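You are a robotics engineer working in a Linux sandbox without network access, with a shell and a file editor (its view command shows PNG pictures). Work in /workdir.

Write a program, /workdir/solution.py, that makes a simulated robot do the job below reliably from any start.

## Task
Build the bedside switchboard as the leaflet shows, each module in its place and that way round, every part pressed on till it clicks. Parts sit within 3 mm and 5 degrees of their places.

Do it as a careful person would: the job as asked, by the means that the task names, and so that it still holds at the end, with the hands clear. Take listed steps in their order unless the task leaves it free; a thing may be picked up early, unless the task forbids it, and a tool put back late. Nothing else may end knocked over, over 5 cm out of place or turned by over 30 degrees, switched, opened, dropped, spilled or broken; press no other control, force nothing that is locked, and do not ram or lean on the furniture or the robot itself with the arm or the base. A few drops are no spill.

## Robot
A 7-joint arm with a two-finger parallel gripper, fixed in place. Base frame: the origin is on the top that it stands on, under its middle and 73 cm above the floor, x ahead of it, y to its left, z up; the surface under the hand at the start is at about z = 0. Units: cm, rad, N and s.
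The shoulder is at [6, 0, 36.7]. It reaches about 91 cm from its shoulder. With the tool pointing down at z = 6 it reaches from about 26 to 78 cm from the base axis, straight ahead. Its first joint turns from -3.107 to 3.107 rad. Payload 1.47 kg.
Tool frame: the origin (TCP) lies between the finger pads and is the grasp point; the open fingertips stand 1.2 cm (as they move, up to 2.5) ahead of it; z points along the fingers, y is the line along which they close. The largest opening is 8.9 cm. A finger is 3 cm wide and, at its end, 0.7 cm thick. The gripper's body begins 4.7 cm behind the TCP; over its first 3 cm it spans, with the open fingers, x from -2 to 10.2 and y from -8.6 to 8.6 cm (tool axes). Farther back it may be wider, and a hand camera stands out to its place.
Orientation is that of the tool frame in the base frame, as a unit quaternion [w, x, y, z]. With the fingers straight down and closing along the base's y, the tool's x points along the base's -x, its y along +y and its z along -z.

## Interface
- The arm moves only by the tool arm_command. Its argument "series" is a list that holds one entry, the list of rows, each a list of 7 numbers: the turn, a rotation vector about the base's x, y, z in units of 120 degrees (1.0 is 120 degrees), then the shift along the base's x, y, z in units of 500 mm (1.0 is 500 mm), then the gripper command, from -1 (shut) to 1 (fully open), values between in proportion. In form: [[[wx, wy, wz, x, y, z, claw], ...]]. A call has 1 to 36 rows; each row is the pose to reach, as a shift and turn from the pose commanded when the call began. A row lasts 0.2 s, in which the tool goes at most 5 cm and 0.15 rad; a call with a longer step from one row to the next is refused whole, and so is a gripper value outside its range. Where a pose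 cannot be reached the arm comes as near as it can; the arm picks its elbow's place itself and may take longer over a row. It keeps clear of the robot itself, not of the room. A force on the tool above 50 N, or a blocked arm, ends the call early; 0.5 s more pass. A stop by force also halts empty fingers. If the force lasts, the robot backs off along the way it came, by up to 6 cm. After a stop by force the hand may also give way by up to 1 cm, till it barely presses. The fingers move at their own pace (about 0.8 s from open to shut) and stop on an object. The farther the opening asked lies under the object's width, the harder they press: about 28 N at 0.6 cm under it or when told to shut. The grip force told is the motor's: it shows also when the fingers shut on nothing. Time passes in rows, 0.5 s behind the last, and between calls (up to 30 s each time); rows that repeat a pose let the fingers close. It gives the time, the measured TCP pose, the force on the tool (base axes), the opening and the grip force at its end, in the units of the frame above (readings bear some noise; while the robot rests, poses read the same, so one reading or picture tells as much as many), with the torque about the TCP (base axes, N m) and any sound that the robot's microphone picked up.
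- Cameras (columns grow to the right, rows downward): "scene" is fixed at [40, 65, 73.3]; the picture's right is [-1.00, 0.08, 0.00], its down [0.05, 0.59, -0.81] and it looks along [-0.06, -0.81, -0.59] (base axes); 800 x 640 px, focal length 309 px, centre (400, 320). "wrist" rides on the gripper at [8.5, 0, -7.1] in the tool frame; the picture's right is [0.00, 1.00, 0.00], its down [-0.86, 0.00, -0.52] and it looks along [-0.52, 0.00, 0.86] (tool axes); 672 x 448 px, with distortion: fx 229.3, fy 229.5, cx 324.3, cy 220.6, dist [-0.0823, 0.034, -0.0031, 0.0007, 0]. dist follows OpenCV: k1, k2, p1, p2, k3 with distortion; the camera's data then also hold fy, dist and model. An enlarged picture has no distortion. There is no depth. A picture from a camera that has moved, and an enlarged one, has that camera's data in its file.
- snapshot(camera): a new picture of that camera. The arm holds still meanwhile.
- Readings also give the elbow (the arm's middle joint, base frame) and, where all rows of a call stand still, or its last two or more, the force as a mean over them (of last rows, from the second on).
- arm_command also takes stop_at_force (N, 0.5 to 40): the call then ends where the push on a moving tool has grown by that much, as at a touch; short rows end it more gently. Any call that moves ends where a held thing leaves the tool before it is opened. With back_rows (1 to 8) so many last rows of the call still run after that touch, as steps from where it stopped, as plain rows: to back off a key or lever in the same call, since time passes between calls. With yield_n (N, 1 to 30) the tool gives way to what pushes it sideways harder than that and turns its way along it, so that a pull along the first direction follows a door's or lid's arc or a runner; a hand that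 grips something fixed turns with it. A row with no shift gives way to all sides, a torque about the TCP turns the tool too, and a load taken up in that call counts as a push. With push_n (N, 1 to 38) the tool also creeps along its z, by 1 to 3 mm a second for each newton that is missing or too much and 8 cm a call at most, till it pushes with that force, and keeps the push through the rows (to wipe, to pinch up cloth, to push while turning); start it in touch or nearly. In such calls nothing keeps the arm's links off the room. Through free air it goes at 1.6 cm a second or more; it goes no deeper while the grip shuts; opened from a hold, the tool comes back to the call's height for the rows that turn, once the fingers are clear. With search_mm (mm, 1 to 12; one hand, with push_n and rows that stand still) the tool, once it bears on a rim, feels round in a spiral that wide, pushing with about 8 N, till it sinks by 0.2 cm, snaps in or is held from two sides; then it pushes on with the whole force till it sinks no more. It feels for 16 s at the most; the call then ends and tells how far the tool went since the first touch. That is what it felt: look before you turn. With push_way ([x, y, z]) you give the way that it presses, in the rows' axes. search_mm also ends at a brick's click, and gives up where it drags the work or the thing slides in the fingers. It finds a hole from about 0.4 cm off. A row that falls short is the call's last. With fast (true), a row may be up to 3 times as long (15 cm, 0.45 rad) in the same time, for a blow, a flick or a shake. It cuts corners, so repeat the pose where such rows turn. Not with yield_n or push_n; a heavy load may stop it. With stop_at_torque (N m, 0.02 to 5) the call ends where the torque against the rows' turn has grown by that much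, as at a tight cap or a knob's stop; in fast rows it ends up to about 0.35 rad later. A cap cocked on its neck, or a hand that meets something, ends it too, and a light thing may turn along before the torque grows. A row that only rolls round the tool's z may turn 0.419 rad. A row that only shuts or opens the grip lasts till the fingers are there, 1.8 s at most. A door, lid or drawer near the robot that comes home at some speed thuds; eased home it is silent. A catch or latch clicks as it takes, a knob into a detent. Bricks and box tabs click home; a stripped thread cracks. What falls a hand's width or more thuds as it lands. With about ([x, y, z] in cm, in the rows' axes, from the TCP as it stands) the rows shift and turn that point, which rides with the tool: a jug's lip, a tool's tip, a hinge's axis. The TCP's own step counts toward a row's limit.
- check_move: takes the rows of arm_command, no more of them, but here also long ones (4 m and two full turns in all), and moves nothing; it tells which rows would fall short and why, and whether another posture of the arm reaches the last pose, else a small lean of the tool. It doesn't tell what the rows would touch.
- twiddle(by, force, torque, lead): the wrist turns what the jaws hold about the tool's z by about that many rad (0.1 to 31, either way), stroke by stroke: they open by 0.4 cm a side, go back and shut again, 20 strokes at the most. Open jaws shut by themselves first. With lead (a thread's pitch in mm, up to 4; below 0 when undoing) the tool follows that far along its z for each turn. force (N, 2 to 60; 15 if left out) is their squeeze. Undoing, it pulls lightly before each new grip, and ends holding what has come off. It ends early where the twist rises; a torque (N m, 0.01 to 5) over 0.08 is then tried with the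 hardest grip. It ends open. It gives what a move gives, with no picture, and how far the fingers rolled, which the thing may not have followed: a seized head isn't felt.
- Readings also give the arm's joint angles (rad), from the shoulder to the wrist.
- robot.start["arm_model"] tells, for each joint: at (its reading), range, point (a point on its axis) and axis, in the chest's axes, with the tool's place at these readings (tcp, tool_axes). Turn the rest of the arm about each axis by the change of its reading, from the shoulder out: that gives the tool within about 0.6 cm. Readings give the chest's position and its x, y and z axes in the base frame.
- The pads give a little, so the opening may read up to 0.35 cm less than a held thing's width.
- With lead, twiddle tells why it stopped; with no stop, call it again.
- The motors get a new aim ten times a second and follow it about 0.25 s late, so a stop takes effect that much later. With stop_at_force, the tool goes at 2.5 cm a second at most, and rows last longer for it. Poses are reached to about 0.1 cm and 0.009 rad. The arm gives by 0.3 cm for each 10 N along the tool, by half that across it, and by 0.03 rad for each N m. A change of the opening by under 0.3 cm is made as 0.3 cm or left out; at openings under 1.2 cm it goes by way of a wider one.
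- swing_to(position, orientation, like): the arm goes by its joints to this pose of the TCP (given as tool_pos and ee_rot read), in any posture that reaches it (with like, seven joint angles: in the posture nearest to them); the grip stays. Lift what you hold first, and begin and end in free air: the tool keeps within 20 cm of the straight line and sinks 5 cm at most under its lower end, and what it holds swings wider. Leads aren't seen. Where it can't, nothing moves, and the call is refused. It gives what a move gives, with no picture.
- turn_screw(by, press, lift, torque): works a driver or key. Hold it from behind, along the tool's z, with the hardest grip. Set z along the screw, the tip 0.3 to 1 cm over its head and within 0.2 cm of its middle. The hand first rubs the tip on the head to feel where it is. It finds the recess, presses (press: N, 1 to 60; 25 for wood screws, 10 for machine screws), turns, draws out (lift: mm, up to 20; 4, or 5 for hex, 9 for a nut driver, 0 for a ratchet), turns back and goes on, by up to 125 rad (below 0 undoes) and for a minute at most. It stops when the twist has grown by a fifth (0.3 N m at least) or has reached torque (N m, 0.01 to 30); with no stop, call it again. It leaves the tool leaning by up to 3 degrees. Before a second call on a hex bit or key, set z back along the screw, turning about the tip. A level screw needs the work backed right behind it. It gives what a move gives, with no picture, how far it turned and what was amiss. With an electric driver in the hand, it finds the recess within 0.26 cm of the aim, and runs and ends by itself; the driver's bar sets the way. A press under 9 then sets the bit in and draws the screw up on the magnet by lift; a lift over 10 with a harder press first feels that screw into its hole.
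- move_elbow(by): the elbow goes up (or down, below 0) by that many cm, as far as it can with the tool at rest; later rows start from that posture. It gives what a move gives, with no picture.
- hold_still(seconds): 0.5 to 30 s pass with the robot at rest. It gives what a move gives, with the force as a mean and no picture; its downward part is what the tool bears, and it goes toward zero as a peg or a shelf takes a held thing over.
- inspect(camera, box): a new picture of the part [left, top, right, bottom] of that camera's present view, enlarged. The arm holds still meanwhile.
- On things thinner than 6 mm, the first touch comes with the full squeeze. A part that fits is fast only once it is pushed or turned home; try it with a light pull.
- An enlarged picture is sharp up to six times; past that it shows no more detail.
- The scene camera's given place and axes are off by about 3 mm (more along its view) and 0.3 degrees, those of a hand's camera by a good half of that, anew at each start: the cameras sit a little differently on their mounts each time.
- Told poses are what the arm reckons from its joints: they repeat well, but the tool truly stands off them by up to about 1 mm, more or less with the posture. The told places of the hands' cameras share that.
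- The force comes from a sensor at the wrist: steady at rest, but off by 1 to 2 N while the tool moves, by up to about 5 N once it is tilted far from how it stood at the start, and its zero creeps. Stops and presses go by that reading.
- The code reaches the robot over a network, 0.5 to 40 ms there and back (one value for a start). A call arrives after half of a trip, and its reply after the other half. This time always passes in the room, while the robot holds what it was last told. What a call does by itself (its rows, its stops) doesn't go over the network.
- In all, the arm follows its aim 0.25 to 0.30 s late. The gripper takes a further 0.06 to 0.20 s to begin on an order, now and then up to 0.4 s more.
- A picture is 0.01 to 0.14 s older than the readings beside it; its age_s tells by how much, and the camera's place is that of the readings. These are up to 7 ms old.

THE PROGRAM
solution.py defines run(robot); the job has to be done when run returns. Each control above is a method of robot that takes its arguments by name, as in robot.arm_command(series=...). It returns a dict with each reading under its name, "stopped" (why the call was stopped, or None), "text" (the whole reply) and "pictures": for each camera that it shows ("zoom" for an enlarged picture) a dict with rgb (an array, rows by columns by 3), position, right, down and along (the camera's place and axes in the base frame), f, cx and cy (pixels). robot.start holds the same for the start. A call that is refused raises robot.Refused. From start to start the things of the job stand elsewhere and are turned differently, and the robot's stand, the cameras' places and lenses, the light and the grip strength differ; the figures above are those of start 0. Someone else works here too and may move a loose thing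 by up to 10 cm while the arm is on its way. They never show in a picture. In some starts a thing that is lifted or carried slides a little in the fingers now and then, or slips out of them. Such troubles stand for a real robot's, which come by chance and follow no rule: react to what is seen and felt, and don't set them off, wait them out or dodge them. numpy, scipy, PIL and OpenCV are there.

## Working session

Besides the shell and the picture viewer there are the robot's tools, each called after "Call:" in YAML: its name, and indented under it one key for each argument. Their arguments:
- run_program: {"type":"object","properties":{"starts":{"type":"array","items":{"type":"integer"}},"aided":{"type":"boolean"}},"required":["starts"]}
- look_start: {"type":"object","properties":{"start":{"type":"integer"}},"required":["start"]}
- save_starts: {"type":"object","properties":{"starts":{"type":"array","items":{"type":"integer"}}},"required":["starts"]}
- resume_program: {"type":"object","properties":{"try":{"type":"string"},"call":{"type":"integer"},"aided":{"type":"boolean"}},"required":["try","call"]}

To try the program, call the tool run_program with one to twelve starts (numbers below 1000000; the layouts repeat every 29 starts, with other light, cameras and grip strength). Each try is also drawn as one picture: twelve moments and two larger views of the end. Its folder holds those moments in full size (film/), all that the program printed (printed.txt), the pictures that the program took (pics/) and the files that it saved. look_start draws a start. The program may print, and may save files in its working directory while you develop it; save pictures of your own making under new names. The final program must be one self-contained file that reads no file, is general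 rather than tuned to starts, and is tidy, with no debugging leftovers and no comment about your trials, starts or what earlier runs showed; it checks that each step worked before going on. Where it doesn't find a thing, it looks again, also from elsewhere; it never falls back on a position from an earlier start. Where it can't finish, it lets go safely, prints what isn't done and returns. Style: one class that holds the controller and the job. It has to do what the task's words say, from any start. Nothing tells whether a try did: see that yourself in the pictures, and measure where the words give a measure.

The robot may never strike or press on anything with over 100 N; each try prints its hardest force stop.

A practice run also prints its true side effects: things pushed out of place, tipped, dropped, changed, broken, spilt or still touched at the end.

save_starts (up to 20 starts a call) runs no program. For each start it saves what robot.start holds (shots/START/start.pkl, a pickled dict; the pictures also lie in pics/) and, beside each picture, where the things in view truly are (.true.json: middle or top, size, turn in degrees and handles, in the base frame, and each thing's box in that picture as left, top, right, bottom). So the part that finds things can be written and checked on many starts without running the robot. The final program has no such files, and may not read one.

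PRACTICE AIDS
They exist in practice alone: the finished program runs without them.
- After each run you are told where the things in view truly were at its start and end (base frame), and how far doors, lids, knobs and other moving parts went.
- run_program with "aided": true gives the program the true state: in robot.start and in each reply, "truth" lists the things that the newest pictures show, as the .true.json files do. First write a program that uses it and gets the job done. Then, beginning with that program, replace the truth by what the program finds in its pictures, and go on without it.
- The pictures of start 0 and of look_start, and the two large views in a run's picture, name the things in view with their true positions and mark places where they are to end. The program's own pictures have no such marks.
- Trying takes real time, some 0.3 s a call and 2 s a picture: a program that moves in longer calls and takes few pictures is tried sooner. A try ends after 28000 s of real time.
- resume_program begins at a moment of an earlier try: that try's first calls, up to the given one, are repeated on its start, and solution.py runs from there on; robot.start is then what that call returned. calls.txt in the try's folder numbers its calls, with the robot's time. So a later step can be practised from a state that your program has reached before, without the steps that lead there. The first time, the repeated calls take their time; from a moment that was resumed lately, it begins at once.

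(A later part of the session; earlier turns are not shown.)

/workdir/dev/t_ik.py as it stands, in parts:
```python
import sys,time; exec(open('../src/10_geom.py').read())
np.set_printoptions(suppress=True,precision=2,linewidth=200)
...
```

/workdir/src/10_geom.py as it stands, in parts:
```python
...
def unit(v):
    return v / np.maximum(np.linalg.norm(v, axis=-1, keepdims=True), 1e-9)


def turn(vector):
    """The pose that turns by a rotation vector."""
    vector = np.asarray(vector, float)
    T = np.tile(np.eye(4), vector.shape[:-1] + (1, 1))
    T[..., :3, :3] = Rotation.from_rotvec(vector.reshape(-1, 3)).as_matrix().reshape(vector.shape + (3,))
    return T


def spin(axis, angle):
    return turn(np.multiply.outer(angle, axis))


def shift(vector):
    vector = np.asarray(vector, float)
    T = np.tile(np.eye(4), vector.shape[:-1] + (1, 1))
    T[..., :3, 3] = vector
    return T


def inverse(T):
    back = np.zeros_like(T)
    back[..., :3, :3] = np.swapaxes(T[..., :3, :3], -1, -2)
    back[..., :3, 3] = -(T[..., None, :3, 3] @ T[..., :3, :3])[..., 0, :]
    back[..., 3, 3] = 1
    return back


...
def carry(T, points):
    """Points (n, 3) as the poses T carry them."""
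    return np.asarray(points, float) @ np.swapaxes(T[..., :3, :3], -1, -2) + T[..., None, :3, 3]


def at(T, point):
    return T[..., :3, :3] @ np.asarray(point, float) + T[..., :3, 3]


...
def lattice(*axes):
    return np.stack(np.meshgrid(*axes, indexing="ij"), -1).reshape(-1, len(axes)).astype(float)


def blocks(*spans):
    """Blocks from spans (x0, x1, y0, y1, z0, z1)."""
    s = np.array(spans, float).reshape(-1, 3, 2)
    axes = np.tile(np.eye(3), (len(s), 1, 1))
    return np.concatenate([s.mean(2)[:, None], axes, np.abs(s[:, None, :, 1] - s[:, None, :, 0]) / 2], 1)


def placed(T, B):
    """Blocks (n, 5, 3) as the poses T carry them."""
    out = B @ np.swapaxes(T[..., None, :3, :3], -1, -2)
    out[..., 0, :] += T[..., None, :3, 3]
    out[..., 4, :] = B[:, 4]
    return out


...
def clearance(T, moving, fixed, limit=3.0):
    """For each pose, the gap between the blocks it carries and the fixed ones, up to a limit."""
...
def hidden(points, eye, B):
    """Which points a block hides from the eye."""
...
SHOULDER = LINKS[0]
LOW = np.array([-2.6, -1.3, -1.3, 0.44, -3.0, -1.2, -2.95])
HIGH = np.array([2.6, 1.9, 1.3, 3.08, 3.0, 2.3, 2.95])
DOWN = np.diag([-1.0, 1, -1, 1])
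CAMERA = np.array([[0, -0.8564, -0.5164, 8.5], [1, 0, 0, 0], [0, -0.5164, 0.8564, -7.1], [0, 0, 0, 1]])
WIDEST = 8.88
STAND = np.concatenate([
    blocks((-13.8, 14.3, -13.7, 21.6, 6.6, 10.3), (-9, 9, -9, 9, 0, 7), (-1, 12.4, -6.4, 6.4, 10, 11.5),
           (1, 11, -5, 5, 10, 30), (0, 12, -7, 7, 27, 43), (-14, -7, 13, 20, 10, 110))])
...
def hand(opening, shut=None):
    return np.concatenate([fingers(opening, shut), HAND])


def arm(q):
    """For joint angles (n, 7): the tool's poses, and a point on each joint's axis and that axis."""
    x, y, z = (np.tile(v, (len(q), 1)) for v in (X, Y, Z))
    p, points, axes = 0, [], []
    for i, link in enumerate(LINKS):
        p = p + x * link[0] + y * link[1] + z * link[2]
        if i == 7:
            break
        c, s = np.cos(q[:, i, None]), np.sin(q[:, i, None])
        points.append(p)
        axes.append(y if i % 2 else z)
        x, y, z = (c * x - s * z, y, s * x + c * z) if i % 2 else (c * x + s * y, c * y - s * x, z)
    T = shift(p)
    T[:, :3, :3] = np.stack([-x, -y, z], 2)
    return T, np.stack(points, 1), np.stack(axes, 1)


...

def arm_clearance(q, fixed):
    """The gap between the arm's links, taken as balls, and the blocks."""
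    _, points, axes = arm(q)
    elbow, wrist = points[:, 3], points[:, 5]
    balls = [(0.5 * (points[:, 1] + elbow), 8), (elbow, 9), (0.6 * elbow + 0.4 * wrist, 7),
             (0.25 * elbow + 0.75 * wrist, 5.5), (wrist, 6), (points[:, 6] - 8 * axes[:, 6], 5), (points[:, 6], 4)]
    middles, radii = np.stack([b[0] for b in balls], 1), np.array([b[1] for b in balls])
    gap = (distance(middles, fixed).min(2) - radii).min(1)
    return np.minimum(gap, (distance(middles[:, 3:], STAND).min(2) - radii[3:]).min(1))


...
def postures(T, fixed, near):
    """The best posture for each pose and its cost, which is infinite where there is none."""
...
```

View /tmp/b.jpg

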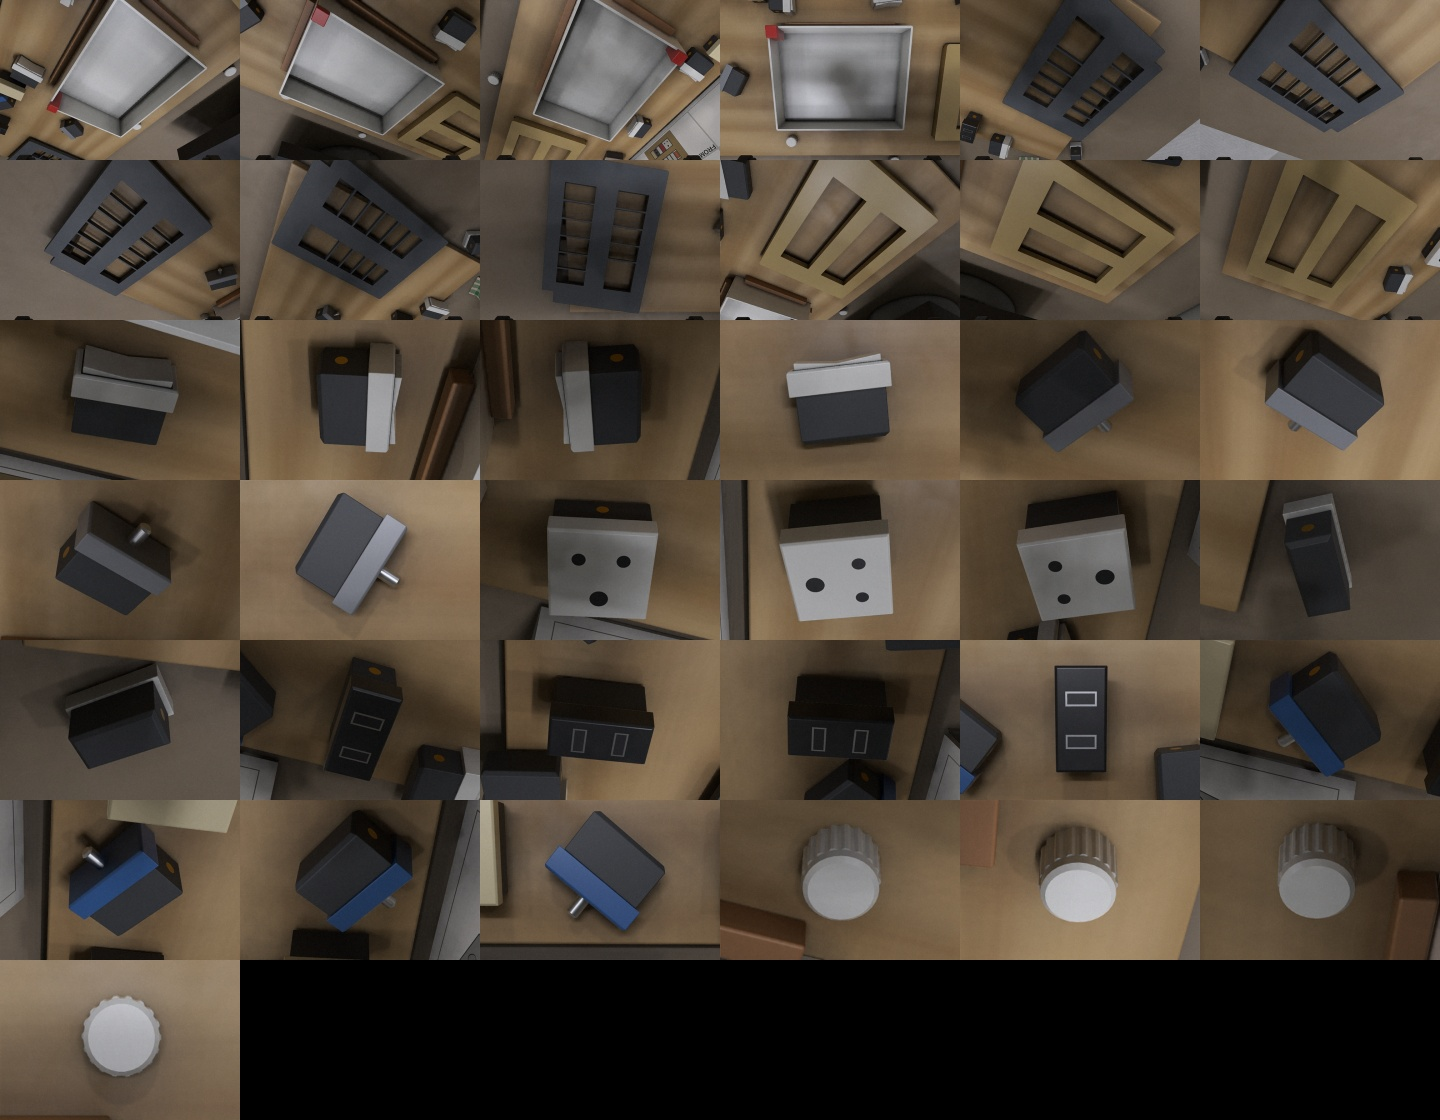

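View /tmp/c.jpg

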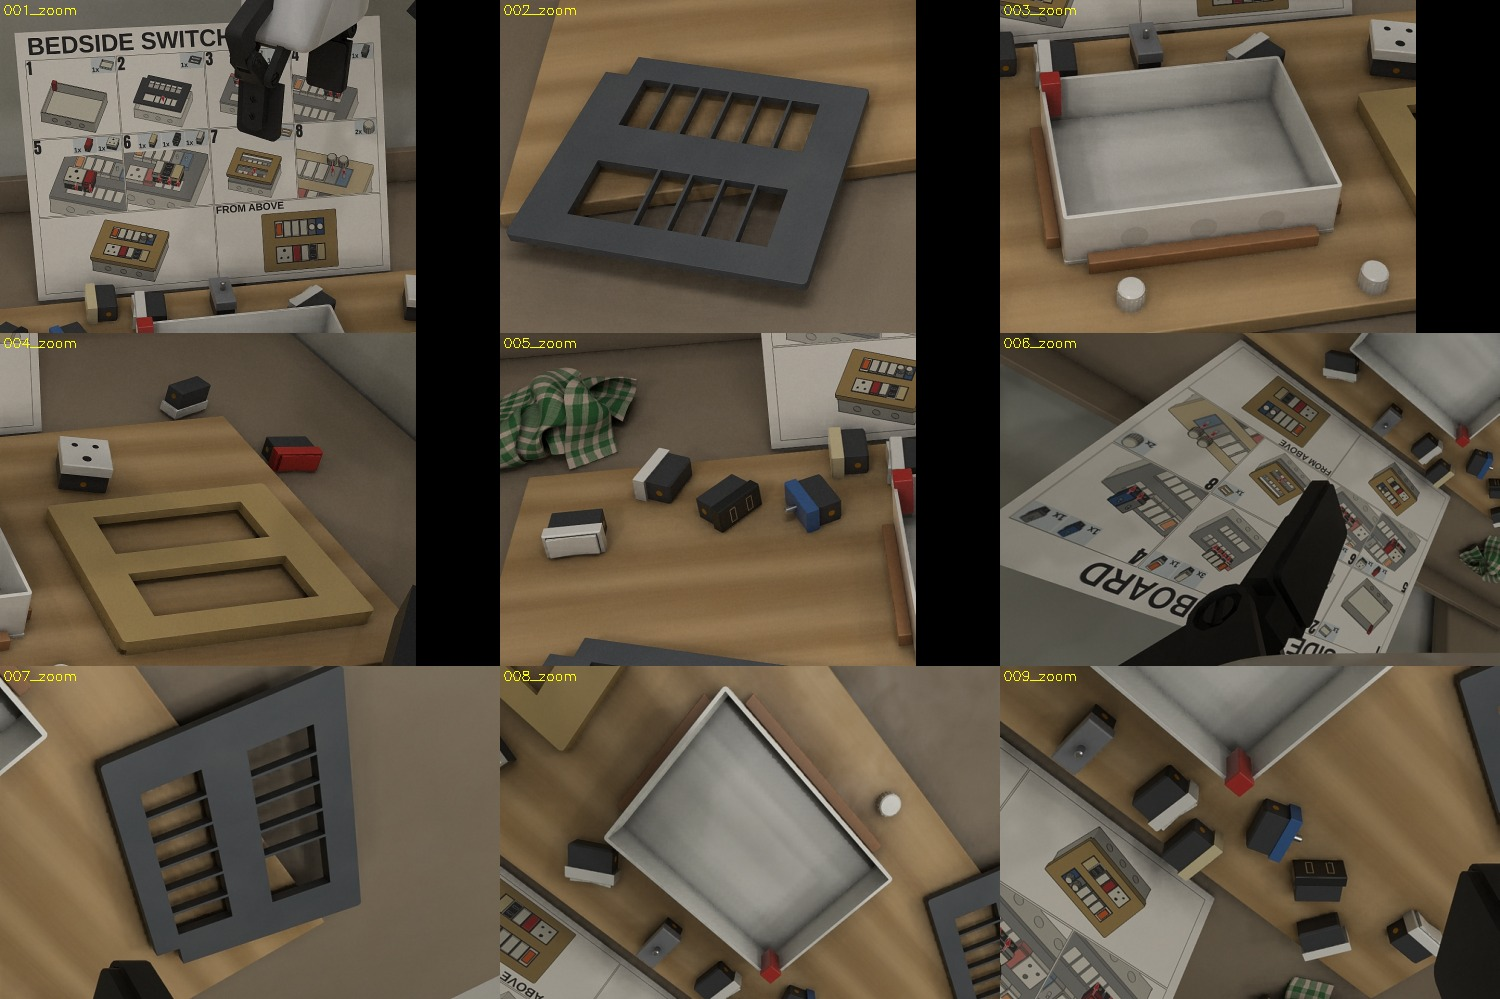

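```bash
cd /workdir; cat > /tmp/top.py <<'E'
import pickle,json,cv2,numpy as np,sys
out=[]
for s in (0,5,8,13):
    t=json.load(open(f'shots/{s}/pics/000_scene.true.json'))['things']; d=pickle.load(open(f'shots/{s}/start.pkl','rb')); c=d['pictures']['scene']
    k=[x for x in t if x['name']=='surface case'][0]; a=np.radians(k['yaw']); R=np.array([[np.cos(a),-np.sin(a),0],[np.sin(a),np.cos(a),0],[0,0,1]])
    xs=np.arange(-80,90,.25); ys=np.arange(60,-60,-.25); P=np.stack([*np.meshgrid(xs,ys),np.zeros((len(ys),len(xs)))],-1)@R.T+[*k['centre'][:2],0]
    v=(P-c['position'])@np.array([c['right'],c['down'],c['along']]).T; u=(v[...,:2]/np.maximum(v[...,2:],1)*c['f']+[c['cx'],c['cy']]).astype(np.float32)
    im=cv2.remap(c['rgb'][:,:,::-1],u,None,1).copy()
    for x in range(-80,90,20): cv2.line(im,(int((x+80)*4),0),(int((x+80)*4),480),(0,255,0),1); cv2.putText(im,str(x),(int((x+80)*4)+2,12),0,.4,(0,255,255))
    for y in range(-40,60,20): cv2.line(im,(0,int((60-y)*4)),(680,int((60-y)*4)),(0,255,0),1); cv2.putText(im,str(y),(2,int((60-y)*4)-2),0,.4,(0,255,255))
    out.append(im)
cv2.imwrite('/tmp/d.jpg',np.vstack([np.hstack(out[:2]),np.hstack(out[2:])]))
print(pickle.load(open('shots/0/start.pkl','rb'))['arm_model'])
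E
python3 /tmp/top.py
```

```text
{'at': [-0.78313, -0.44488, 0.08168, 2.62428, 0.04311, 0.96115, 2.40768], 'range': [[-3.05433, 3.05433], [-2.02458, 2.05949], [-3.05433, 3.05433], [-0.05236, 3.15905], [-3.05433, 3.05433], [-1.65806, 3.10669], [-3.05433, 3.05433]], 'point': [[6.0, 0.0, 0.0], [6.0, 0.0, 0.0], [-2.94, 8.89, 26.45], [0.71, 5.87, 28.7], [25.08, -15.66, 15.44], [25.08, -15.66, 15.44], [30.73, -20.75, 5.75]], 'axis': [[0.0, 0.0, 1.0], [0.7055, 0.7088, 0.0], [-0.305, 0.3036, 0.9027], [0.6509, 0.7584, -0.0351], [0.6089, -0.5491, -0.5725], [0.6698, 0.7425, 0.0002], [0.0002, 0.0001, -1.0]], 'slides': [False, False, False, False, False, False, False], 'tcp': [30.73, -20.75, -9.23], 'tool_axes': [[-1.0, 0.0001, -0.0002], [0.0001, 1.0, 0.0001], [0.0002, 0.0001, -1.0]]}
```

View /tmp/d.jpg

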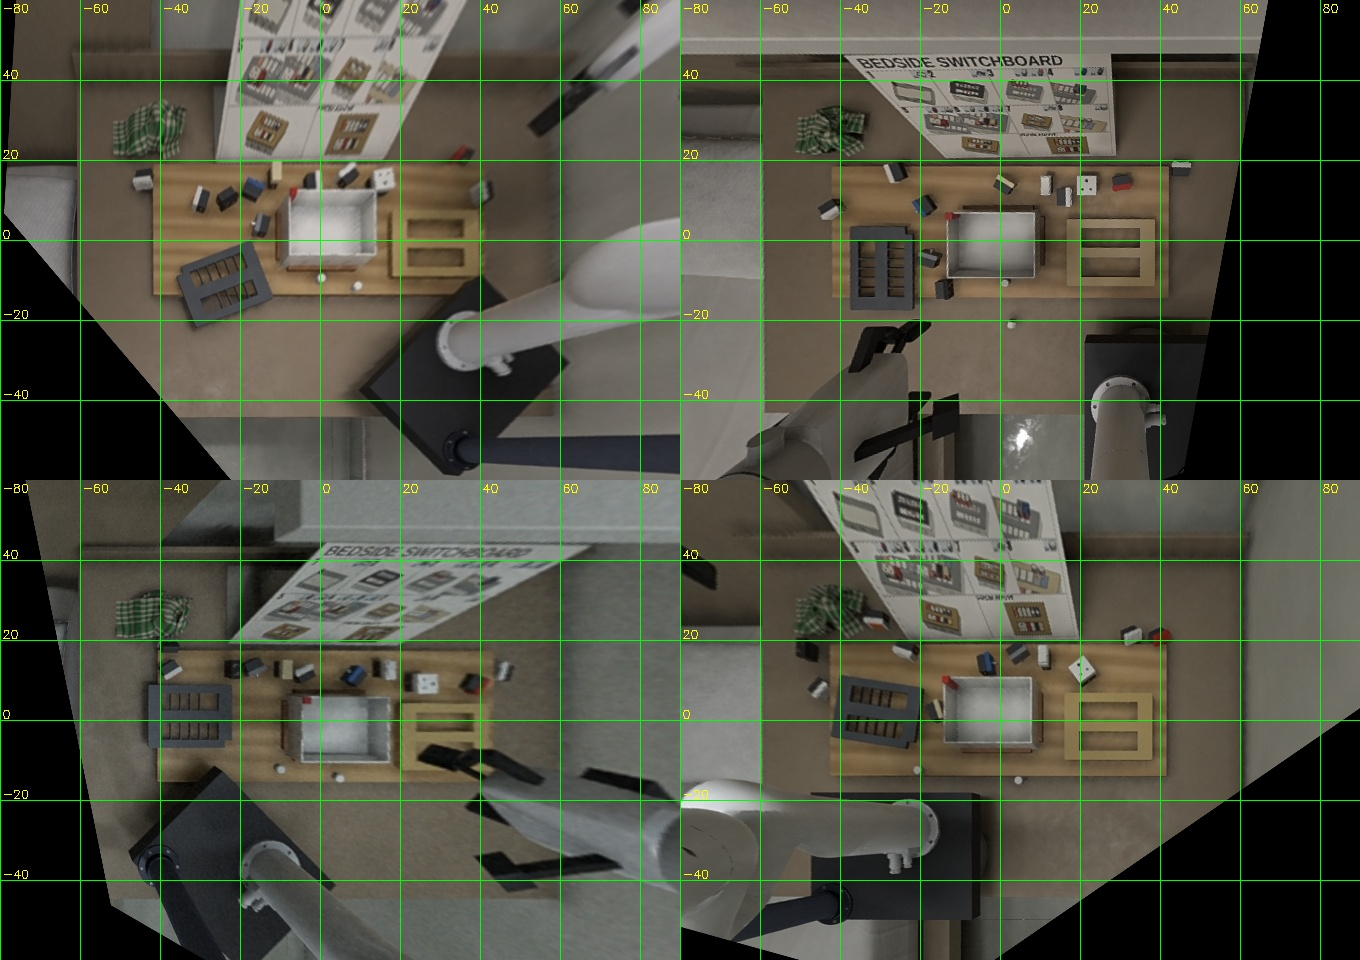

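```bash
cd /workdir; python3 - <<'E'
p='src/10_geom.py'; s=open(p).read()
s=s.replace("LOW = np.array([-2.6, -1.3, -1.3, 0.44, -3.0, -1.2, -2.95])","LOW = np.array([-2.6, -1.3, -1.3, 0.44, -3.0, -1.2, -3.0])").replace("3.08, 3.0, 2.3, 2.95])","3.08, 3.0, 2.3, 3.0])")
s=s.replace("return T, np.stack(points, 1), np.stack(axes, 1)","return T, np.stack(points, 1), np.stack(axes, 1)")
s+='''

def sweep(start, end):
    """The postures that a swing passes through."""
    return np.linspace(start, end, int(np.abs(end - start).max() / 0.035) + 2)


def route(start, goal, moving, fixed):
    """Postures to swing through from start to goal, clear of the fixed blocks, or None."""
    def gaps(q):
        return np.minimum(clearance(arm(q)[0], moving, fixed), arm_clearance(q, fixed))

    ends = np.array([start, goal])
    places, spare = arm(ends)[0][:, :3, 3], gaps(ends) - 0.3
    lifts = [(0.5, 0.2)], [(0.5, 0.45)], [(0.1, 0.25)], [(0.9, 0.25)], [(0, 0.25), (1, 0.25)], [(0, 0.55), (1, 0.55)]
    ways = [[]] + [[start + s * (goal - start) - lift * np.eye(7)[1] for s, lift in way] for way in lifts]
    chance = np.random.default_rng(0)
    for spread in np.linspace(0.2, 0.8, 60):
        stray = chance.normal([0, -spread / 2, 0, 0, 0, 0, 0], spread * np.array([0.6, 0.4, 0, 0.6, 1, 1, 1]))
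        ways.append([np.clip(start + s * (goal - start) + stray, LOW, HIGH) for s in sorted(chance.random(2))])
    for way in ways:
        stops = [start, *way, goal]
        q = np.concatenate([sweep(a, b) for a, b in zip(stops, stops[1:])])
        away = np.linalg.norm(arm(q)[0][:, None, :3, 3] - places, axis=2)
        if (gaps(q) > np.minimum(2.5, (spare + 0.1 * away).min(1))).all():
            return stops[1:]
    return None
'''
open(p,'w').write(s)
E
cat > src/15_parts.py <<'E'


# ---------------------------------------------------------------------------------- the things

BOARD_TOP = 1.7
ROOM = np.concatenate([
    blocks((-200, 200, -200, 200, -20, 0), (-42, 42, -14, 18, 0, BOARD_TOP), (-200, 200, 42, 70, 0, 200),
           (61, 90, -200, 200, 0, 200), (-200, 200, 22.5, 45, 53, 200), (-200, 200, 31, 45, 45, 53),
           (-53, -33, 22, 36, 0, 5.5)),
    placed(shift([0, 18.3, 0]) @ spin(X, -0.47), blocks((-23.5, 23.5, 0, 12, 0, 30)))])
E
cat > src/30_robot.py <<'E'


# ---------------------------------------------------------------------------------- the job

class Fitter:
    """Drives the arm and builds the switchboard. A step that fails raises RuntimeError."""

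    def __init__(self, robot):
        self.robot = robot
        self.read(robot.start)
        self.aim = self.pose
        self.opening = WIDEST
        self.lens = robot.start["pictures"]["wrist"]
        self.mount = np.eye(4)
        self.room = blocks((-200, 200, -200, 200, -20, 12))
        self.held = None

    # ---- moving

    def read(self, reply):
        w, x, y, z = reply["ee_rot"]
        self.pose = shift(reply["tool_pos"]) @ turn(Rotation.from_quat([x, y, z, w]).as_rotvec())
        self.joints = np.array(reply["joint angles"])
        self.width = reply["gripper_width"]
        self.reply = reply

    def obstacles(self):
        return np.concatenate([STAND, self.room])

    def carried(self):
        return hand(self.width)

    def swing(self, goal, splits=3):
        """One swing by the joints, cut up where the tool would stray far from the straight line."""
        T = arm(sweep(self.joints, goal))[0]
        path = T[:, :3, 3]
        strays = np.linalg.norm(path - np.linspace(path[0], path[-1], len(path)), axis=1).max() > 17
        sinks = path[:, 2].min() < path[[0, -1], 2].min() - 4
        if not (splits and (strays or sinks)):
            x, y, z, w = Rotation.from_matrix(T[-1, :3, :3]).as_quat().tolist()
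            try:
                self.read(self.robot.swing_to(position=path[-1].tolist(), orientation=[w, x, y, z], like=goal.tolist()))
            except self.robot.Refused as refusal:
                if not splits:
                    raise RuntimeError(f"the arm finds no way: {refusal}") from refusal
            else:
                self.aim = self.pose if self.reply["stopped"] else T[-1]
                if self.reply["stopped"]:
                    raise RuntimeError(self.reply["stopped"])
                return
        self.swing((self.joints + goal) / 2, splits - 1)
        self.swing(goal, splits - 1)

    def travel(self, goal):
        stops = route(self.joints, goal, self.carried(), self.obstacles())
        if stops is None:
            raise RuntimeError("no clear way")
        for stop in stops:
            self.swing(stop)

    # ---- looking

    def look(self, target, side, far):
        """Puts the camera where it sees the target from as near to the given side as it can."""
        ring, about, roll, rise = lattice([0, 0.2, 0.4, 0.7], np.arange(6) * np.pi / 3, np.arange(12) * np.pi / 6, [0.2, 0.4]).T
        keep = (ring > 0) | (about == 0)
        facing = turn(np.arccos(unit(side)[2]) * unit(np.cross(Z, side))) @ spin(Z, about) @ spin(X, ring)
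        camera = shift(target) @ facing @ shift(far * Z) @ DOWN @ spin(Z, roll) @ spin(X, -rise)
        T, fixed = camera @ inverse(CAMERA), self.obstacles()
        keep &= (facing[:, 2, 2] > 0.55) & ~hidden(camera[:, :3, 3], target + Z, STAND)
        keep[keep] = clearance(T[keep], self.carried(), fixed) > 2.5
        q, cost = postures(T[keep], fixed, self.joints)
        cost += (5 * ring + rise)[keep]
        for best in np.argsort(cost)[:5]:
            if np.isfinite(cost[best]) and route(self.joints, q[best], self.carried(), fixed) is not None:
                return self.travel(q[best])
        raise RuntimeError("no place to look from")

    def photo(self, points):
        """An enlarged picture of the hand's camera that takes in the points."""
        lens = self.lens
        rays = carry(inverse(self.pose @ CAMERA), points)
        flat = np.clip(rays[:, :2] / np.maximum(rays[:, 2:], 1), -1.8, 1.8)
        square = np.minimum((flat ** 2).sum(1, keepdims=True), 2)
        pixels = flat * (1 + lens["dist"][0] * square + lens["dist"][1] * square ** 2) * lens["f"] + [lens["cx"], lens["cy"]]
        height, width = lens["rgb"].shape[:2]
        low = np.clip(pixels.min(0), 0, [width - 40, height - 110])
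        high = np.clip(pixels.max(0), low + 30, [width, height - 70])
        picture = self.robot.inspect(camera="wrist", box=[int(v) for v in (*low, *high)])["pictures"]["zoom"]
        return picture
E
cat > dev/collect_tail.py <<'E'

import pickle
def run(robot):
    f=Fitter(robot); out=[]; truth={}
    raw=robot.inspect
    def insp(**k):
        r=raw(**k); f.last=r; return r
    class R:
        Refused=robot.Refused; inspect=staticmethod(insp); swing_to=staticmethod(robot.swing_to)
    f.robot=R
    def shot(tag,pts):
        p=f.photo(pts); out.append((tag,p,f.pose,f.width,f.joints))
        for t in f.last.get('truth',[]):
            if 'size' in t: truth[(t['name'],tuple(np.round(t['centre'],0)))]=t
    def go(*a):
        try: f.look(*a); return True
        except RuntimeError as e: print('look failed',a,e); return False
    go(np.array([38.,0,2]),np.array([0.1,0,1]),48)
    shot('over',lattice([15,65],[-50,50],[2]))
    for t in robot.start['truth']:
        if 'size' in t: truth[(t['name'],tuple(np.round(t['centre'],0)))]=t
    def get(n): return [t for t in truth.values() if t['name']==n]
    if get('surface case'): c=get('surface case')[0]; S=shift([*c['centre'][:2],0])@spin(Z,np.radians(c['yaw']))
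    else: c=get('cover plate')[0]; S=shift([*c['centre'][:2],0])@spin(Z,np.radians(c['yaw']))@shift([-27,2.5,0])
    f.room=np.concatenate([placed(S,ROOM),placed(S,blocks((-55,55,-30,30,0,8)))])
    R3=S[:3,:3]
    for x in (0,-34,34):
        for side in ([0,0.1,1],[-.7,.35,1],[0,-.7,1],[.7,.35,1]):
            if go(at(S,[x,2,2]),R3@np.array(side,float),37):
                for y in (-11,14): shot('survey',carry(S,lattice([x-18,x+18],[y-13,y+13],[2])))
    print('survey done',f.reply['time'])
    if go(at(S,[0,26,13]),R3@np.array([0,-1,.9]),35): shot('leaflet',carry(S,[[-21,19,0],[21,19,0],[-21,23,8],[21,23,8]])); shot('leaflet',carry(S,[[-21,19,0],[21,19,0],[-21,33,27],[21,33,27]]))
    for t in get('indicator module')+[k for k in get('small knob') if k['tilt']>10]:
        P=np.array(t['centre'],float)
        for a in (0,2.1,4.2):
            if go(P,np.array([np.cos(a),np.sin(a),1.1]),22): shot(t['name'],P+lattice([-3,3],[-3,3],[-2,2]))
    pickle.dump((out,list(truth.values())),open('survey.pkl','wb'))
    print(len(out),len(truth),f.reply['time'])
E
cat > dev/build.sh <<'E'
#!/bin/bash
# build.sh [tail.py ...] : concatenates src/*.py and the given dev tails into solution.py
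cd /workdir; cat src/[0-9]*.py "$@" > solution.py; python3 -c "import ast;ast.parse(open('solution.py').read())"; wc -l solution.py
E
chmod +x dev/build.sh; dev/build.sh dev/collect_tail.py
cat > /tmp/mock.py <<'E'
import pickle,json,sys,time
exec(open('/workdir/solution.py').read())
class Mock:
    class Refused(Exception): pass
    def __init__(s,n):
        s.start=pickle.load(open(f'/workdir/shots/{n}/start.pkl','rb')); s.start['truth']=json.load(open(f'/workdir/shots/{n}/pics/000_scene.true.json'))['things']; s.q=np.array(s.start['joint angles']); s.t=0; s.n=0
    def swing_to(s,position,orientation,like):
        s.t+=1+np.abs(s.q-like).max(); s.n+=1; s.q=np.array(like); return dict(tool_pos=position,ee_rot=orientation,gripper_width=8.88,stopped=None,time=s.t,**{'joint angles':like})
    def inspect(s,camera,box): return dict(pictures=dict(zoom=box))
import os; os.chdir('/tmp')
for n in range(20):
    t=time.time(); m=Mock(n); run(m); print(n,m.n,time.time()-t)
E
python3 /tmp/mock.py 2>&1 | tail -70
```

```text
443 solution.py
look failed (array([ 22.6, -15.9,   0.9]), array([-0.5048461 ,  0.86320937,  1.1       ]), 22) no place to look from
look failed (array([ 22.6, -15.9,   0.9]), array([-0.49026082, -0.87157577,  1.1       ]), 22) no place to look from
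look failed (array([ 39.9, -14.7,   0.8]), array([1. , 0. , 1.1]), 22) no place to look from
look failed (array([ 39.9, -14.7,   0.8]), array([-0.5048461 ,  0.86320937,  1.1       ]), 22) no place to look from
look failed (array([ 39.9, -14.7,   0.8]), array([-0.49026082, -0.87157577,  1.1       ]), 22) no place to look from
1 16 0.0
16 0 1.1363184452056885
look failed (array([38.,  0.,  2.]), array([0.1, 0. , 1. ]), 48) no place to look from
look failed (array([ 35. , -14.5,   2. ]), array([1.00000000e-01, 2.22044605e-17, 1.00000000e+00]), 37) no place to look from
look failed (array([ 35. , -14.5,   2. ]), array([0.35, 0.7 , 1.  ]), 37) no place to look from
look failed (array([ 35. , -14.5,   2. ]), array([-7.00000000e-01, -1.55431223e-16,  1.00000000e+00]), 37) no place to look from
look failed (array([ 35. , -14.5,   2. ]), array([ 0.35, -0.7 ,  1.  ]), 37) no place to look from
look failed (array([35. , 19.5,  2. ]), array([1.00000000e-01, 2.22044605e-17, 1.00000000e+00]), 37) no place to look from
look failed (array([35. , 19.5,  2. ]), array([0.35, 0.7 , 1.  ]), 37) no place to look from
look failed (array([35. , 19.5,  2. ]), array([-7.00000000e-01, -1.55431223e-16,  1.00000000e+00]), 37) no place to look from
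look failed (array([35. , 19.5,  2. ]), array([ 0.35, -0.7 ,  1.  ]), 37) no place to look from
look failed (array([ 35. , -48.5,   2. ]), array([1.00000000e-01, 2.22044605e-17, 1.00000000e+00]), 37) no place to look from
look failed (array([ 35. , -48.5,   2. ]), array([0.35, 0.7 , 1.  ]), 37) no place to look from
look failed (array([ 35. , -48.5,   2. ]), array([-7.00000000e-01, -1.55431223e-16,  1.00000000e+00]), 37) no place to look from
look failed (array([ 35. , -48.5,   2. ]), array([ 0.35, -0.7 ,  1.  ]), 37) no place to look from
survey done 0.0
look failed (array([ 59. , -14.5,  13. ]), array([-1.00000000e+00, -2.22044605e-16,  9.00000000e-01]), 35) no place to look from
look failed (array([43.7, 25.1,  2.8]), array([1. , 0. , 1.1]), 22) no place to look from
look failed (array([43.7, 25.1,  2.8]), array([-0.5048461 ,  0.86320937,  1.1       ]), 22) no place to look from
look failed (array([43.7, 25.1,  2.8]), array([-0.49026082, -0.87157577,  1.1       ]), 22) no place to look from
1 16 0.0
17 0 1.096696376800537
look failed (array([38.,  0.,  2.]), array([0.1, 0. , 1. ]), 48) no place to look from
look failed (array([42.81421356, -6.71421356,  2.        ]), array([ 0.07071068, -0.07071068,  1.        ]), 37) no place to look from
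look failed (array([42.81421356, -6.71421356,  2.        ]), array([0.74246212, 0.24748737, 1.        ]), 37) no place to look from
look failed (array([42.81421356, -6.71421356,  2.        ]), array([-0.49497475,  0.49497475,  1.        ]), 37) no place to look from
look failed (array([42.81421356, -6.71421356,  2.        ]), array([-0.24748737, -0.74246212,  1.        ]), 37) no place to look from
look failed (array([66.85584412, 17.327417  ,  2.        ]), array([ 0.07071068, -0.07071068,  1.        ]), 37) no place to look from
look failed (array([66.85584412, 17.327417  ,  2.        ]), array([0.74246212, 0.24748737, 1.        ]), 37) no place to look from
look failed (array([66.85584412, 17.327417  ,  2.        ]), array([-0.49497475,  0.49497475,  1.        ]), 37) no place to look from
look failed (array([66.85584412, 17.327417  ,  2.        ]), array([-0.24748737, -0.74246212,  1.        ]), 37) no place to look from
look failed (array([ 18.772583  , -30.75584412,   2.        ]), array([ 0.07071068, -0.07071068,  1.        ]), 37) no place to look from
look failed (array([ 18.772583  , -30.75584412,   2.        ]), array([0.74246212, 0.24748737, 1.        ]), 37) no place to look from
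look failed (array([ 18.772583  , -30.75584412,   2.        ]), array([-0.49497475,  0.49497475,  1.        ]), 37) no place to look from
look failed (array([ 18.772583  , -30.75584412,   2.        ]), array([-0.24748737, -0.74246212,  1.        ]), 37) no place to look from
survey done 0.0
look failed (array([ 59.78477631, -23.68477631,  13.        ]), array([-0.70710678,  0.70710678,  0.9       ]), 35) no place to look from
look failed (array([82.9, 14.8,  1.9]), array([1. , 0. , 1.1]), 22) no place to look from
look failed (array([82.9, 14.8,  1.9]), array([-0.5048461 ,  0.86320937,  1.1       ]), 22) no place to look from
look failed (array([82.9, 14.8,  1.9]), array([-0.49026082, -0.87157577,  1.1       ]), 22) no place to look from
look failed (array([27.1,  2.4,  0.9]), array([1. , 0. , 1.1]), 22) no place to look from
look failed (array([27.1,  2.4,  0.9]), array([-0.5048461 ,  0.86320937,  1.1       ]), 22) no place to look from
look failed (array([27.1,  2.4,  0.9]), array([-0.49026082, -0.87157577,  1.1       ]), 22) no place to look from
1 16 0.0
18 0 1.013334035873413
look failed (array([38.,  0.,  2.]), array([0.1, 0. , 1. ]), 48) no place to look from
look failed (array([35. , 15.5,  2. ]), array([1.00000000e-01, 2.22044605e-17, 1.00000000e+00]), 37) no place to look from
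look failed (array([35. , 15.5,  2. ]), array([0.35, 0.7 , 1.  ]), 37) no place to look from
look failed (array([35. , 15.5,  2. ]), array([-7.00000000e-01, -1.55431223e-16,  1.00000000e+00]), 37) no place to look from
look failed (array([35. , 15.5,  2. ]), array([ 0.35, -0.7 ,  1.  ]), 37) no place to look from
look failed (array([35. , 49.5,  2. ]), array([1.00000000e-01, 2.22044605e-17, 1.00000000e+00]), 37) no place to look from
look failed (array([35. , 49.5,  2. ]), array([0.35, 0.7 , 1.  ]), 37) no place to look from
look failed (array([35. , 49.5,  2. ]), array([-7.00000000e-01, -1.55431223e-16,  1.00000000e+00]), 37) no place to look from
look failed (array([35. , 49.5,  2. ]), array([ 0.35, -0.7 ,  1.  ]), 37) no place to look from
look failed (array([ 35. , -18.5,   2. ]), array([1.00000000e-01, 2.22044605e-17, 1.00000000e+00]), 37) no place to look from
look failed (array([ 35. , -18.5,   2. ]), array([0.35, 0.7 , 1.  ]), 37) no place to look from
look failed (array([ 35. , -18.5,   2. ]), array([-7.00000000e-01, -1.55431223e-16,  1.00000000e+00]), 37) no place to look from
look failed (array([ 35. , -18.5,   2. ]), array([ 0.35, -0.7 ,  1.  ]), 37) no place to look from
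survey done 0.0
look failed (array([59. , 15.5, 13. ]), array([-1.00000000e+00, -2.22044605e-16,  9.00000000e-01]), 35) no place to look from
look failed (array([49.1, 49.5,  2.8]), array([1. , 0. , 1.1]), 22) no place to look from
look failed (array([49.1, 49.5,  2.8]), array([-0.5048461 ,  0.86320937,  1.1       ]), 22) no place to look from
look failed (array([49.1, 49.5,  2.8]), array([-0.49026082, -0.87157577,  1.1       ]), 22) no place to look from
1 16 0.0
19 0 1.030259370803833
```

```bash
cd /workdir; python3 - <<'E'
p='src/10_geom.py'; s=open(p).read()
s=s.replace("return np.minimum(clearance(arm(q)[0], moving, fixed), arm_clearance(q, fixed))","return np.minimum(hand_clearance(arm(q)[0], moving, fixed), arm_clearance(q, fixed))")
s=s.replace('''def arm_clearance(q, fixed):''','''def hand_clearance(T, moving, fixed, limit=3.0):
    return clearance(T, moving, np.concatenate([STAND, fixed]), limit)


def arm_clearance(q, fixed):''')
open(p,'w').write(s)
p='src/30_robot.py'; s=open(p).read()
s=s.replace("return np.concatenate([STAND, self.room])","return self.room").replace("keep[keep] = clearance(","keep[keep] = hand_clearance(")
open(p,'w').write(s)
E
dev/build.sh dev/collect_tail.py; python3 /tmp/mock.py 2>&1 | cut -c1-130| tail -70
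```

```text
447 solution.py
survey done 29.99040619747239
30 16 43.308681019621254
0 21 1.2018814086914062
survey done 29.28943341973632
30 16 42.77697466565165
1 20 1.1104052066802979
survey done 35.75611174849564
30 16 53.19474316570671
2 26 1.553910493850708
survey done 39.977492355000436
33 15 72.07669100848477
3 36 2.388939380645752
survey done 40.9690156266892
30 16 58.70894624845654
4 29 1.9018266201019287
survey done 30.48994803837876
33 16 55.849958736610176
5 27 1.4170358180999756
survey done 30.204406197472387
30 16 42.89539831388252
6 21 1.2165484428405762
survey done 33.57500235535595
30 16 46.98268993742729
7 22 1.3380670547485352
survey done 40.49198005660461
30 16 52.96304951773852
8 27 1.4377686977386475
survey done 37.41810422643251
33 16 58.403566210902106
9 29 1.371753215789795
survey done 38.83177589637519
30 16 49.82709666735911
10 25 1.1718740463256836
survey done 33.40745853254021
30 16 50.99713201268456
11 23 1.3536975383758545
survey done 30.046406197472386
33 16 51.83783737259961
12 25 1.223717451095581
survey done 40.18439653899094
30 16 54.44079106080232
13 26 1.6506271362304688
survey done 38.51214002831713
30 16 49.41913515728724
14 23 1.0839643478393555
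survey done 43.2217867392994
30 16 54.3099811164955
15 27 1.1430318355560303
survey done 39.2233543457411
36 16 73.39295764377802
16 32 1.6291155815124512
survey done 33.29369305925278
30 16 47.09216524160736
17 21 1.3738586902618408
survey done 31.70700128655759
33 16 54.591127974092316
18 25 1.5577189922332764
survey done 36.065111748495646
30 16 53.66253883590173
19 26 1.382528305053711
```

Call:
run_program:
  starts: [3,7,10,16]
  aided: true

```text
start 3: the program ran to its end; ended at 76 s after 70 calls; force stops 1, the hardest at 50 N; side effects: none; picture: runs/012_start3/film.png
truly, at the start (base frame, cm): grid frame middle [22.9, 33.7, 2.4], turned -170.0 degrees; indicator module middle [45.7, 47.8, 2.1], turned 86.0 degrees; white switch module middle [37.3, 49.2, 1.8], turned 66.0 degrees; white switch module middle [43.0, -10.5, 2.8], turned -62.0 degrees; white switch module middle [42.9, -20.6, 2.8], turned -37.0 degrees; white switch module middle [45.2, 12.8, 2.8], turned -56.0 degrees; dimmer module middle [46.5, 5.5, 3.9], turned -90.0 degrees; fan regulator module middle [33.3, 18.9, 2.8], turned 77.0 degrees; three-pin module middle [48.4, 0.5, 3.4], turned 90.0 degrees; red switch module middle [43.2, -31.2, 2.8], turned -64.0 degrees; charger module middle [49.0, 35.1, 2.8], turned 93.0 degrees; blank module middle [40.6, 26.1, 2.8], turned 43.0 degrees; cover plate middle [30.5, -21.5, 2.5], turned -90.0 degrees; small knob middle [17.1, -1.7, 0.9], turned -88.0 degrees; small knob middle [19.9, 12.7, 2.5], turned 78.0 degrees; green cloth middle [59.4, 46.4, 1.9], its own corners [[61.7, 46.2, 0.1], [62.9, 38.2, 3.1], [53.4, 43.7, 0.2], [63.1, 56.3, 0.1]], 22% lying open
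truly, at the end (base frame, cm): grid frame middle [22.9, 33.7, 2.4], turned -170.0 degrees; indicator module middle [45.7, 47.8, 2.1], turned 86.0 degrees; white switch module middle [37.3, 49.2, 1.8], turned 66.0 degrees; white switch module middle [43.0, -10.5, 2.8], turned -62.0 degrees; white switch module middle [42.9, -20.6, 2.8], turned -37.0 degrees; white switch module middle [45.2, 12.8, 2.8], turned -56.0 degrees; dimmer module middle [46.5, 5.5, 3.9], turned -90.0 degrees; fan regulator module middle [33.3, 18.9, 2.8], turned 77.0 degrees; three-pin module middle [48.4, 0.5, 3.4], turned 90.0 degrees; red switch module middle [43.2, -31.2, 2.8], turned -64.0 degrees; charger module middle [49.0, 35.1, 2.8], turned 93.0 degrees; blank module middle [40.6, 26.1, 2.8], turned 43.0 degrees; cover plate middle [30.5, -21.5, 2.5], turned -90.0 degrees; small knob middle [17.1, -1.7, 0.9], turned -88.0 degrees; small knob middle [19.9, 12.7, 2.5], turned 78.0 degrees; surface case middle [33.0, 5.5, 4.5], turned -90.0 degrees
look failed (array([38.,  0.,  2.]), array([0.1, 0. , 1. ]), 48) the force on the tool passed its limit at 50 N (the readings are from after the stop); the commanded pose is now the measured one
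survey done 42.8
look failed (array([59. ,  5.5, 13. ]), array([-1.00000000e+00, -2.22044605e-16,  9.00000000e-01]), 35) the arm finds no way: it found no way there; nothing moved
31 17 75.7

start 7: the program ran to its end; ended at 49 s after 52 calls; force stops 0; side effects: none; picture: runs/012_start7/film.png
truly, at the start (base frame, cm): grid frame middle [26.1, 20.3, 2.4], turned 152.0 degrees; indicator module middle [43.2, 18.1, 2.8], turned -34.0 degrees; white switch module middle [49.8, 28.7, 2.0], turned 90.0 degrees; white switch module middle [46.6, -29.2, 2.8], turned -22.0 degrees; white switch module middle [39.0, -57.1, 2.1], turned -84.0 degrees; white switch module middle [48.5, 6.7, 2.8], turned 61.0 degrees; dimmer module middle [45.5, -20.5, 2.8], turned 52.0 degrees; fan regulator module middle [41.5, 1.5, 2.8], turned -7.0 degrees; three-pin module middle [46.5, -36.0, 3.4], turned -90.0 degrees; red switch module middle [49.0, -61.6, 1.1], turned 98.0 degrees; charger module middle [17.0, 4.1, 2.0], turned 173.0 degrees; blank module middle [45.7, -10.2, 2.8], turned 103.0 degrees; cover plate middle [30.5, -41.5, 2.5], turned -90.0 degrees; small knob middle [21.4, -6.4, 2.5], turned -167.0 degrees; small knob middle [19.9, -23.9, 2.5], turned -51.0 degrees; surface case middle [33.0, -14.5, 4.5], turned -90.0 degrees
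truly, at the end (base frame, cm): grid frame middle [26.1, 20.3, 2.4], turned 152.0 degrees; indicator module middle [43.2, 18.1, 2.8], turned -34.0 degrees; white switch module middle [49.8, 28.7, 2.0], turned 90.0 degrees; white switch module middle [46.6, -29.2, 2.8], turned -22.0 degrees; white switch module middle [48.5, 6.7, 2.8], turned 61.0 degrees; dimmer module middle [45.5, -20.5, 2.8], turned 52.0 degrees; fan regulator module middle [41.5, 1.5, 2.8], turned -7.0 degrees; three-pin module middle [46.5, -36.0, 3.4], turned -90.0 degrees; charger module middle [17.0, 4.1, 2.0], turned 173.0 degrees; blank module middle [45.7, -10.2, 2.8], turned 103.0 degrees; cover plate middle [30.5, -41.5, 2.5], turned -90.0 degrees; small knob middle [21.4, -6.4, 2.5], turned -167.0 degrees; small knob middle [19.9, -23.9, 2.5], turned -51.0 degrees; green cloth middle [59.4, 26.4, 1.9], its own corners [[61.7, 26.2, 0.1], [62.9, 18.2, 3.1], [53.4, 23.7, 0.2], [63.1, 36.2, 0.1]], 22% lying open; surface case middle [33.0, -14.5, 4.5], turned -90.0 degrees; electrics board middle [35.0, -14.5, 1.5], turned -90.0 degrees
survey done 34.8
30 17 48.6

start 10: the program ran to its end; ended at 50 s after 55 calls; force stops 0; side effects: none; picture: runs/012_start10/film.png
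truly, at the start (base frame, cm): grid frame middle [64.4, 29.7, 2.4], turned -100.0 degrees; indicator module middle [79.7, 20.3, 2.8], turned 124.0 degrees; white switch module middle [81.5, 13.0, 2.8], turned -78.0 degrees; white switch module middle [48.5, -20.3, 2.8], turned 27.0 degrees; white switch module middle [34.4, -25.8, 2.8], turned 82.0 degrees; white switch module middle [58.9, 13.7, 2.8], turned 36.0 degrees; dimmer module middle [54.5, -12.7, 2.8], turned -150.0 degrees; fan regulator module middle [69.0, 2.6, 2.8], turned 50.0 degrees; three-pin module middle [42.8, -23.0, 3.4], turned -135.0 degrees; red switch module middle [29.7, -40.8, 1.7], turned -156.0 degrees; charger module middle [83.8, 26.3, 2.2], turned 50.0 degrees; blank module middle [63.5, 7.2, 2.8], turned 52.0 degrees; cover plate middle [27.6, -15.6, 2.5], turned -135.0 degrees; small knob middle [47.4, 16.5, 2.5], turned -175.0 degrees; small knob middle [34.2, 5.9, 2.5], turned -47.0 degrees; surface case middle [48.4, 1.8, 4.5], turned -135.0 degrees
truly, at the end (base frame, cm): grid frame middle [64.4, 29.7, 2.4], turned -100.0 degrees; indicator module middle [79.7, 20.3, 2.8], turned 124.0 degrees; white switch module middle [81.5, 13.0, 2.8], turned -78.0 degrees; white switch module middle [48.5, -20.3, 2.8], turned 27.0 degrees; white switch module middle [34.4, -25.8, 2.8], turned 82.0 degrees; white switch module middle [58.9, 13.7, 2.8], turned 36.0 degrees; dimmer module middle [54.5, -12.7, 2.8], turned -150.0 degrees; fan regulator module middle [69.0, 2.6, 2.8], turned 50.0 degrees; three-pin module middle [42.8, -23.0, 3.4], turned -135.0 degrees; red switch module middle [29.7, -40.8, 1.7], turned -156.0 degrees; charger module middle [83.8, 26.3, 2.2], turned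 50.0 degrees; blank module middle [63.5, 7.2, 2.8], turned 52.0 degrees; cover plate middle [27.6, -15.6, 2.5], turned -135.0 degrees; small knob middle [47.4, 16.5, 2.5], turned -175.0 degrees; small knob middle [34.2, 5.9, 2.5], turned -47.0 degrees; green cloth middle [96.0, 12.0, 1.9], its own corners [[97.6, 10.2, 0.1], [92.7, 3.7, 3.1], [89.8, 14.3, 0.2], [105.6, 16.3, 0.1]], 22% lying open
survey done 38.5
30 17 49.7

start 16: the program ran to its end; ended at 73 s after 65 calls; force stops 0; side effects: none; picture: runs/012_start16/film.png
truly, at the start (base frame, cm): grid frame middle [57.4, -25.1, 2.4], turned 106.0 degrees; indicator module middle [61.3, -41.1, 2.8], turned 111.0 degrees; white switch module middle [55.1, -45.8, 2.8], turned 105.0 degrees; white switch module middle [18.5, -46.5, 3.5], turned 180.0 degrees; white switch module middle [5.4, -52.5, 2.1], turned -84.0 degrees; white switch module middle [23.7, -47.8, 2.8], turned -92.0 degrees; dimmer module middle [34.5, -47.1, 2.8], turned 113.0 degrees; fan regulator module middle [48.0, -42.3, 2.8], turned -47.0 degrees; three-pin module middle [11.7, -46.0, 3.4], turned 66.0 degrees; red switch module middle [-0.5, -44.8, 2.8], turned -31.0 degrees; charger module middle [73.7, -38.7, 2.0], turned 18.0 degrees; blank module middle [42.5, -46.5, 3.4], turned 180.0 degrees; cover plate middle [3.5, -30.5, 2.5], turned 180.0 degrees; small knob middle [22.6, -15.9, 0.9], turned -58.0 degrees; small knob middle [39.9, -14.7, 0.8], turned -179.0 degrees; surface case middle [30.5, -33.0, 4.5], turned 180.0 degrees
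truly, at the end (base frame, cm): grid frame middle [57.4, -25.1, 2.4], turned 106.0 degrees; indicator module middle [61.3, -41.1, 2.8], turned 111.0 degrees; white switch module middle [55.1, -45.8, 2.8], turned 105.0 degrees; white switch module middle [18.5, -46.5, 3.5], turned 180.0 degrees; white switch module middle [5.4, -52.5, 2.1], turned -84.0 degrees; white switch module middle [23.7, -47.8, 2.8], turned -92.0 degrees; dimmer module middle [34.5, -47.1, 2.8], turned 113.0 degrees; fan regulator module middle [48.0, -42.3, 2.8], turned -47.0 degrees; three-pin module middle [11.7, -46.0, 3.4], turned 66.0 degrees; red switch module middle [-0.5, -44.8, 2.8], turned -31.0 degrees; charger module middle [73.7, -38.7, 2.0], turned 18.0 degrees; blank module middle [42.5, -46.5, 3.4], turned 180.0 degrees; cover plate middle [3.5, -30.5, 2.5], turned 180.0 degrees; small knob middle [22.6, -15.9, 0.9], turned -58.0 degrees; small knob middle [39.9, -14.7, 0.8], turned -179.0 degrees; surface case middle [30.5, -33.0, 4.5], turned 180.0 degrees
survey done 37.7
36 16 73.0
```

```bash
cd /workdir; head -c 2500 runs/012_start3/calls.txt; ls runs/012_start3/film; python3 -c "
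import pickle
d=pickle.load(open('shots/3/start.pkl','rb')); print(d['joint angles'],d['tool_pos'])
o,t=pickle.load(open('runs/012_start3/survey.pkl','rb')); print(o[0][2].round(2),o[0][4])"; grep -n "swing_to" runs/012_start3/calls.txt | sed -n '16,24p' | cut -c1-400
```

```text
1 1.5 s swing_to
2 1.5 s inspect
3 2.7 s swing_to
4 2.8 s inspect
5 2.8 s inspect
6 4.5 s swing_to
7 6.2 s swing_to
8 7.1 s swing_to
9 7.2 s inspect
10 7.2 s inspect
11 9.7 s swing_to
12 9.7 s inspect
13 9.8 s inspect
14 12.7 s swing_to
15 12.7 s inspect
16 12.8 s inspect
17 13.9 s swing_to
18 16.9 s swing_to
19 18.7 s swing_to
20 18.7 s inspect
21 18.8 s inspect
22 20.5 s swing_to
23 22.3 s swing_to
24 22.4 s inspect
25 22.4 s inspect
26 25.1 s swing_to
27 25.1 s inspect
28 25.2 s inspect
29 28.2 s swing_to
30 28.2 s inspect
31 28.3 s inspect
32 31.0 s swing_to
33 31.0 s inspect
34 31.1 s inspect
35 32.5 s swing_to
36 33.9 s swing_to
37 35.6 s swing_to
38 35.7 s inspect
39 35.7 s inspect
40 38.1 s swing_to
41 38.1 s inspect
42 38.2 s inspect
43 40.5 s swing_to
44 42.8 s swing_to
45 42.8 s inspect
46 42.9 s inspect
47 44.4 s swing_to
48 46.4 s swing_to
49 47.8 s swing_to
50 51.2 s swing_to
51 53.4 s swing_to
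52 54.9 s swing_to
53 56.3 s swing_to
54 56.4 s inspect
55 59.0 s swing_to
56 59.0 s inspect
57 61.4 s swing_to
58 63.9 s swing_to
59 63.9 s inspect
60 66.9 s swing_to
61 66.9 s inspect
62 69.2 s swing_to
63 71.5 s swing_to
64 71.5 s inspect
65 73.6 s swing_to
66 75.7 s swing_to
67 75.7 s inspect
00_0s.png
01_6s.png
02_13s.png
03_25s.png
04_31s.png
05_38s.png
06_44s.png
07_51s.png
08_56s.png
09_67s.png
10_74s.png
11_76s.png
[0.44, 0.099, 0.23, 2.054, -0.028, 0.99, -2.457] [44.23, 29.94, 28.35]
[[-8.400e-01  5.100e-01 -1.900e-01  4.744e+01]
 [ 5.100e-01  8.600e-01  7.000e-02  1.182e+01]
 [ 2.000e-01 -4.000e-02 -9.800e-01  3.391e+01]
 [ 0.000e+00  0.000e+00  0.000e+00  1.000e+00]] [ 1.940e-01  2.000e-03  3.000e-02  1.981e+00  1.080e-01  1.335e+00
 -2.410e+00]
35:35 32.5 s swing_to
36:36 33.9 s swing_to
37:37 35.6 s swing_to
40:40 38.1 s swing_to
43:43 40.5 s swing_to
44:44 42.8 s swing_to
47:47 44.4 s swing_to
48:48 46.4 s swing_to
49:49 47.8 s swing_to
```

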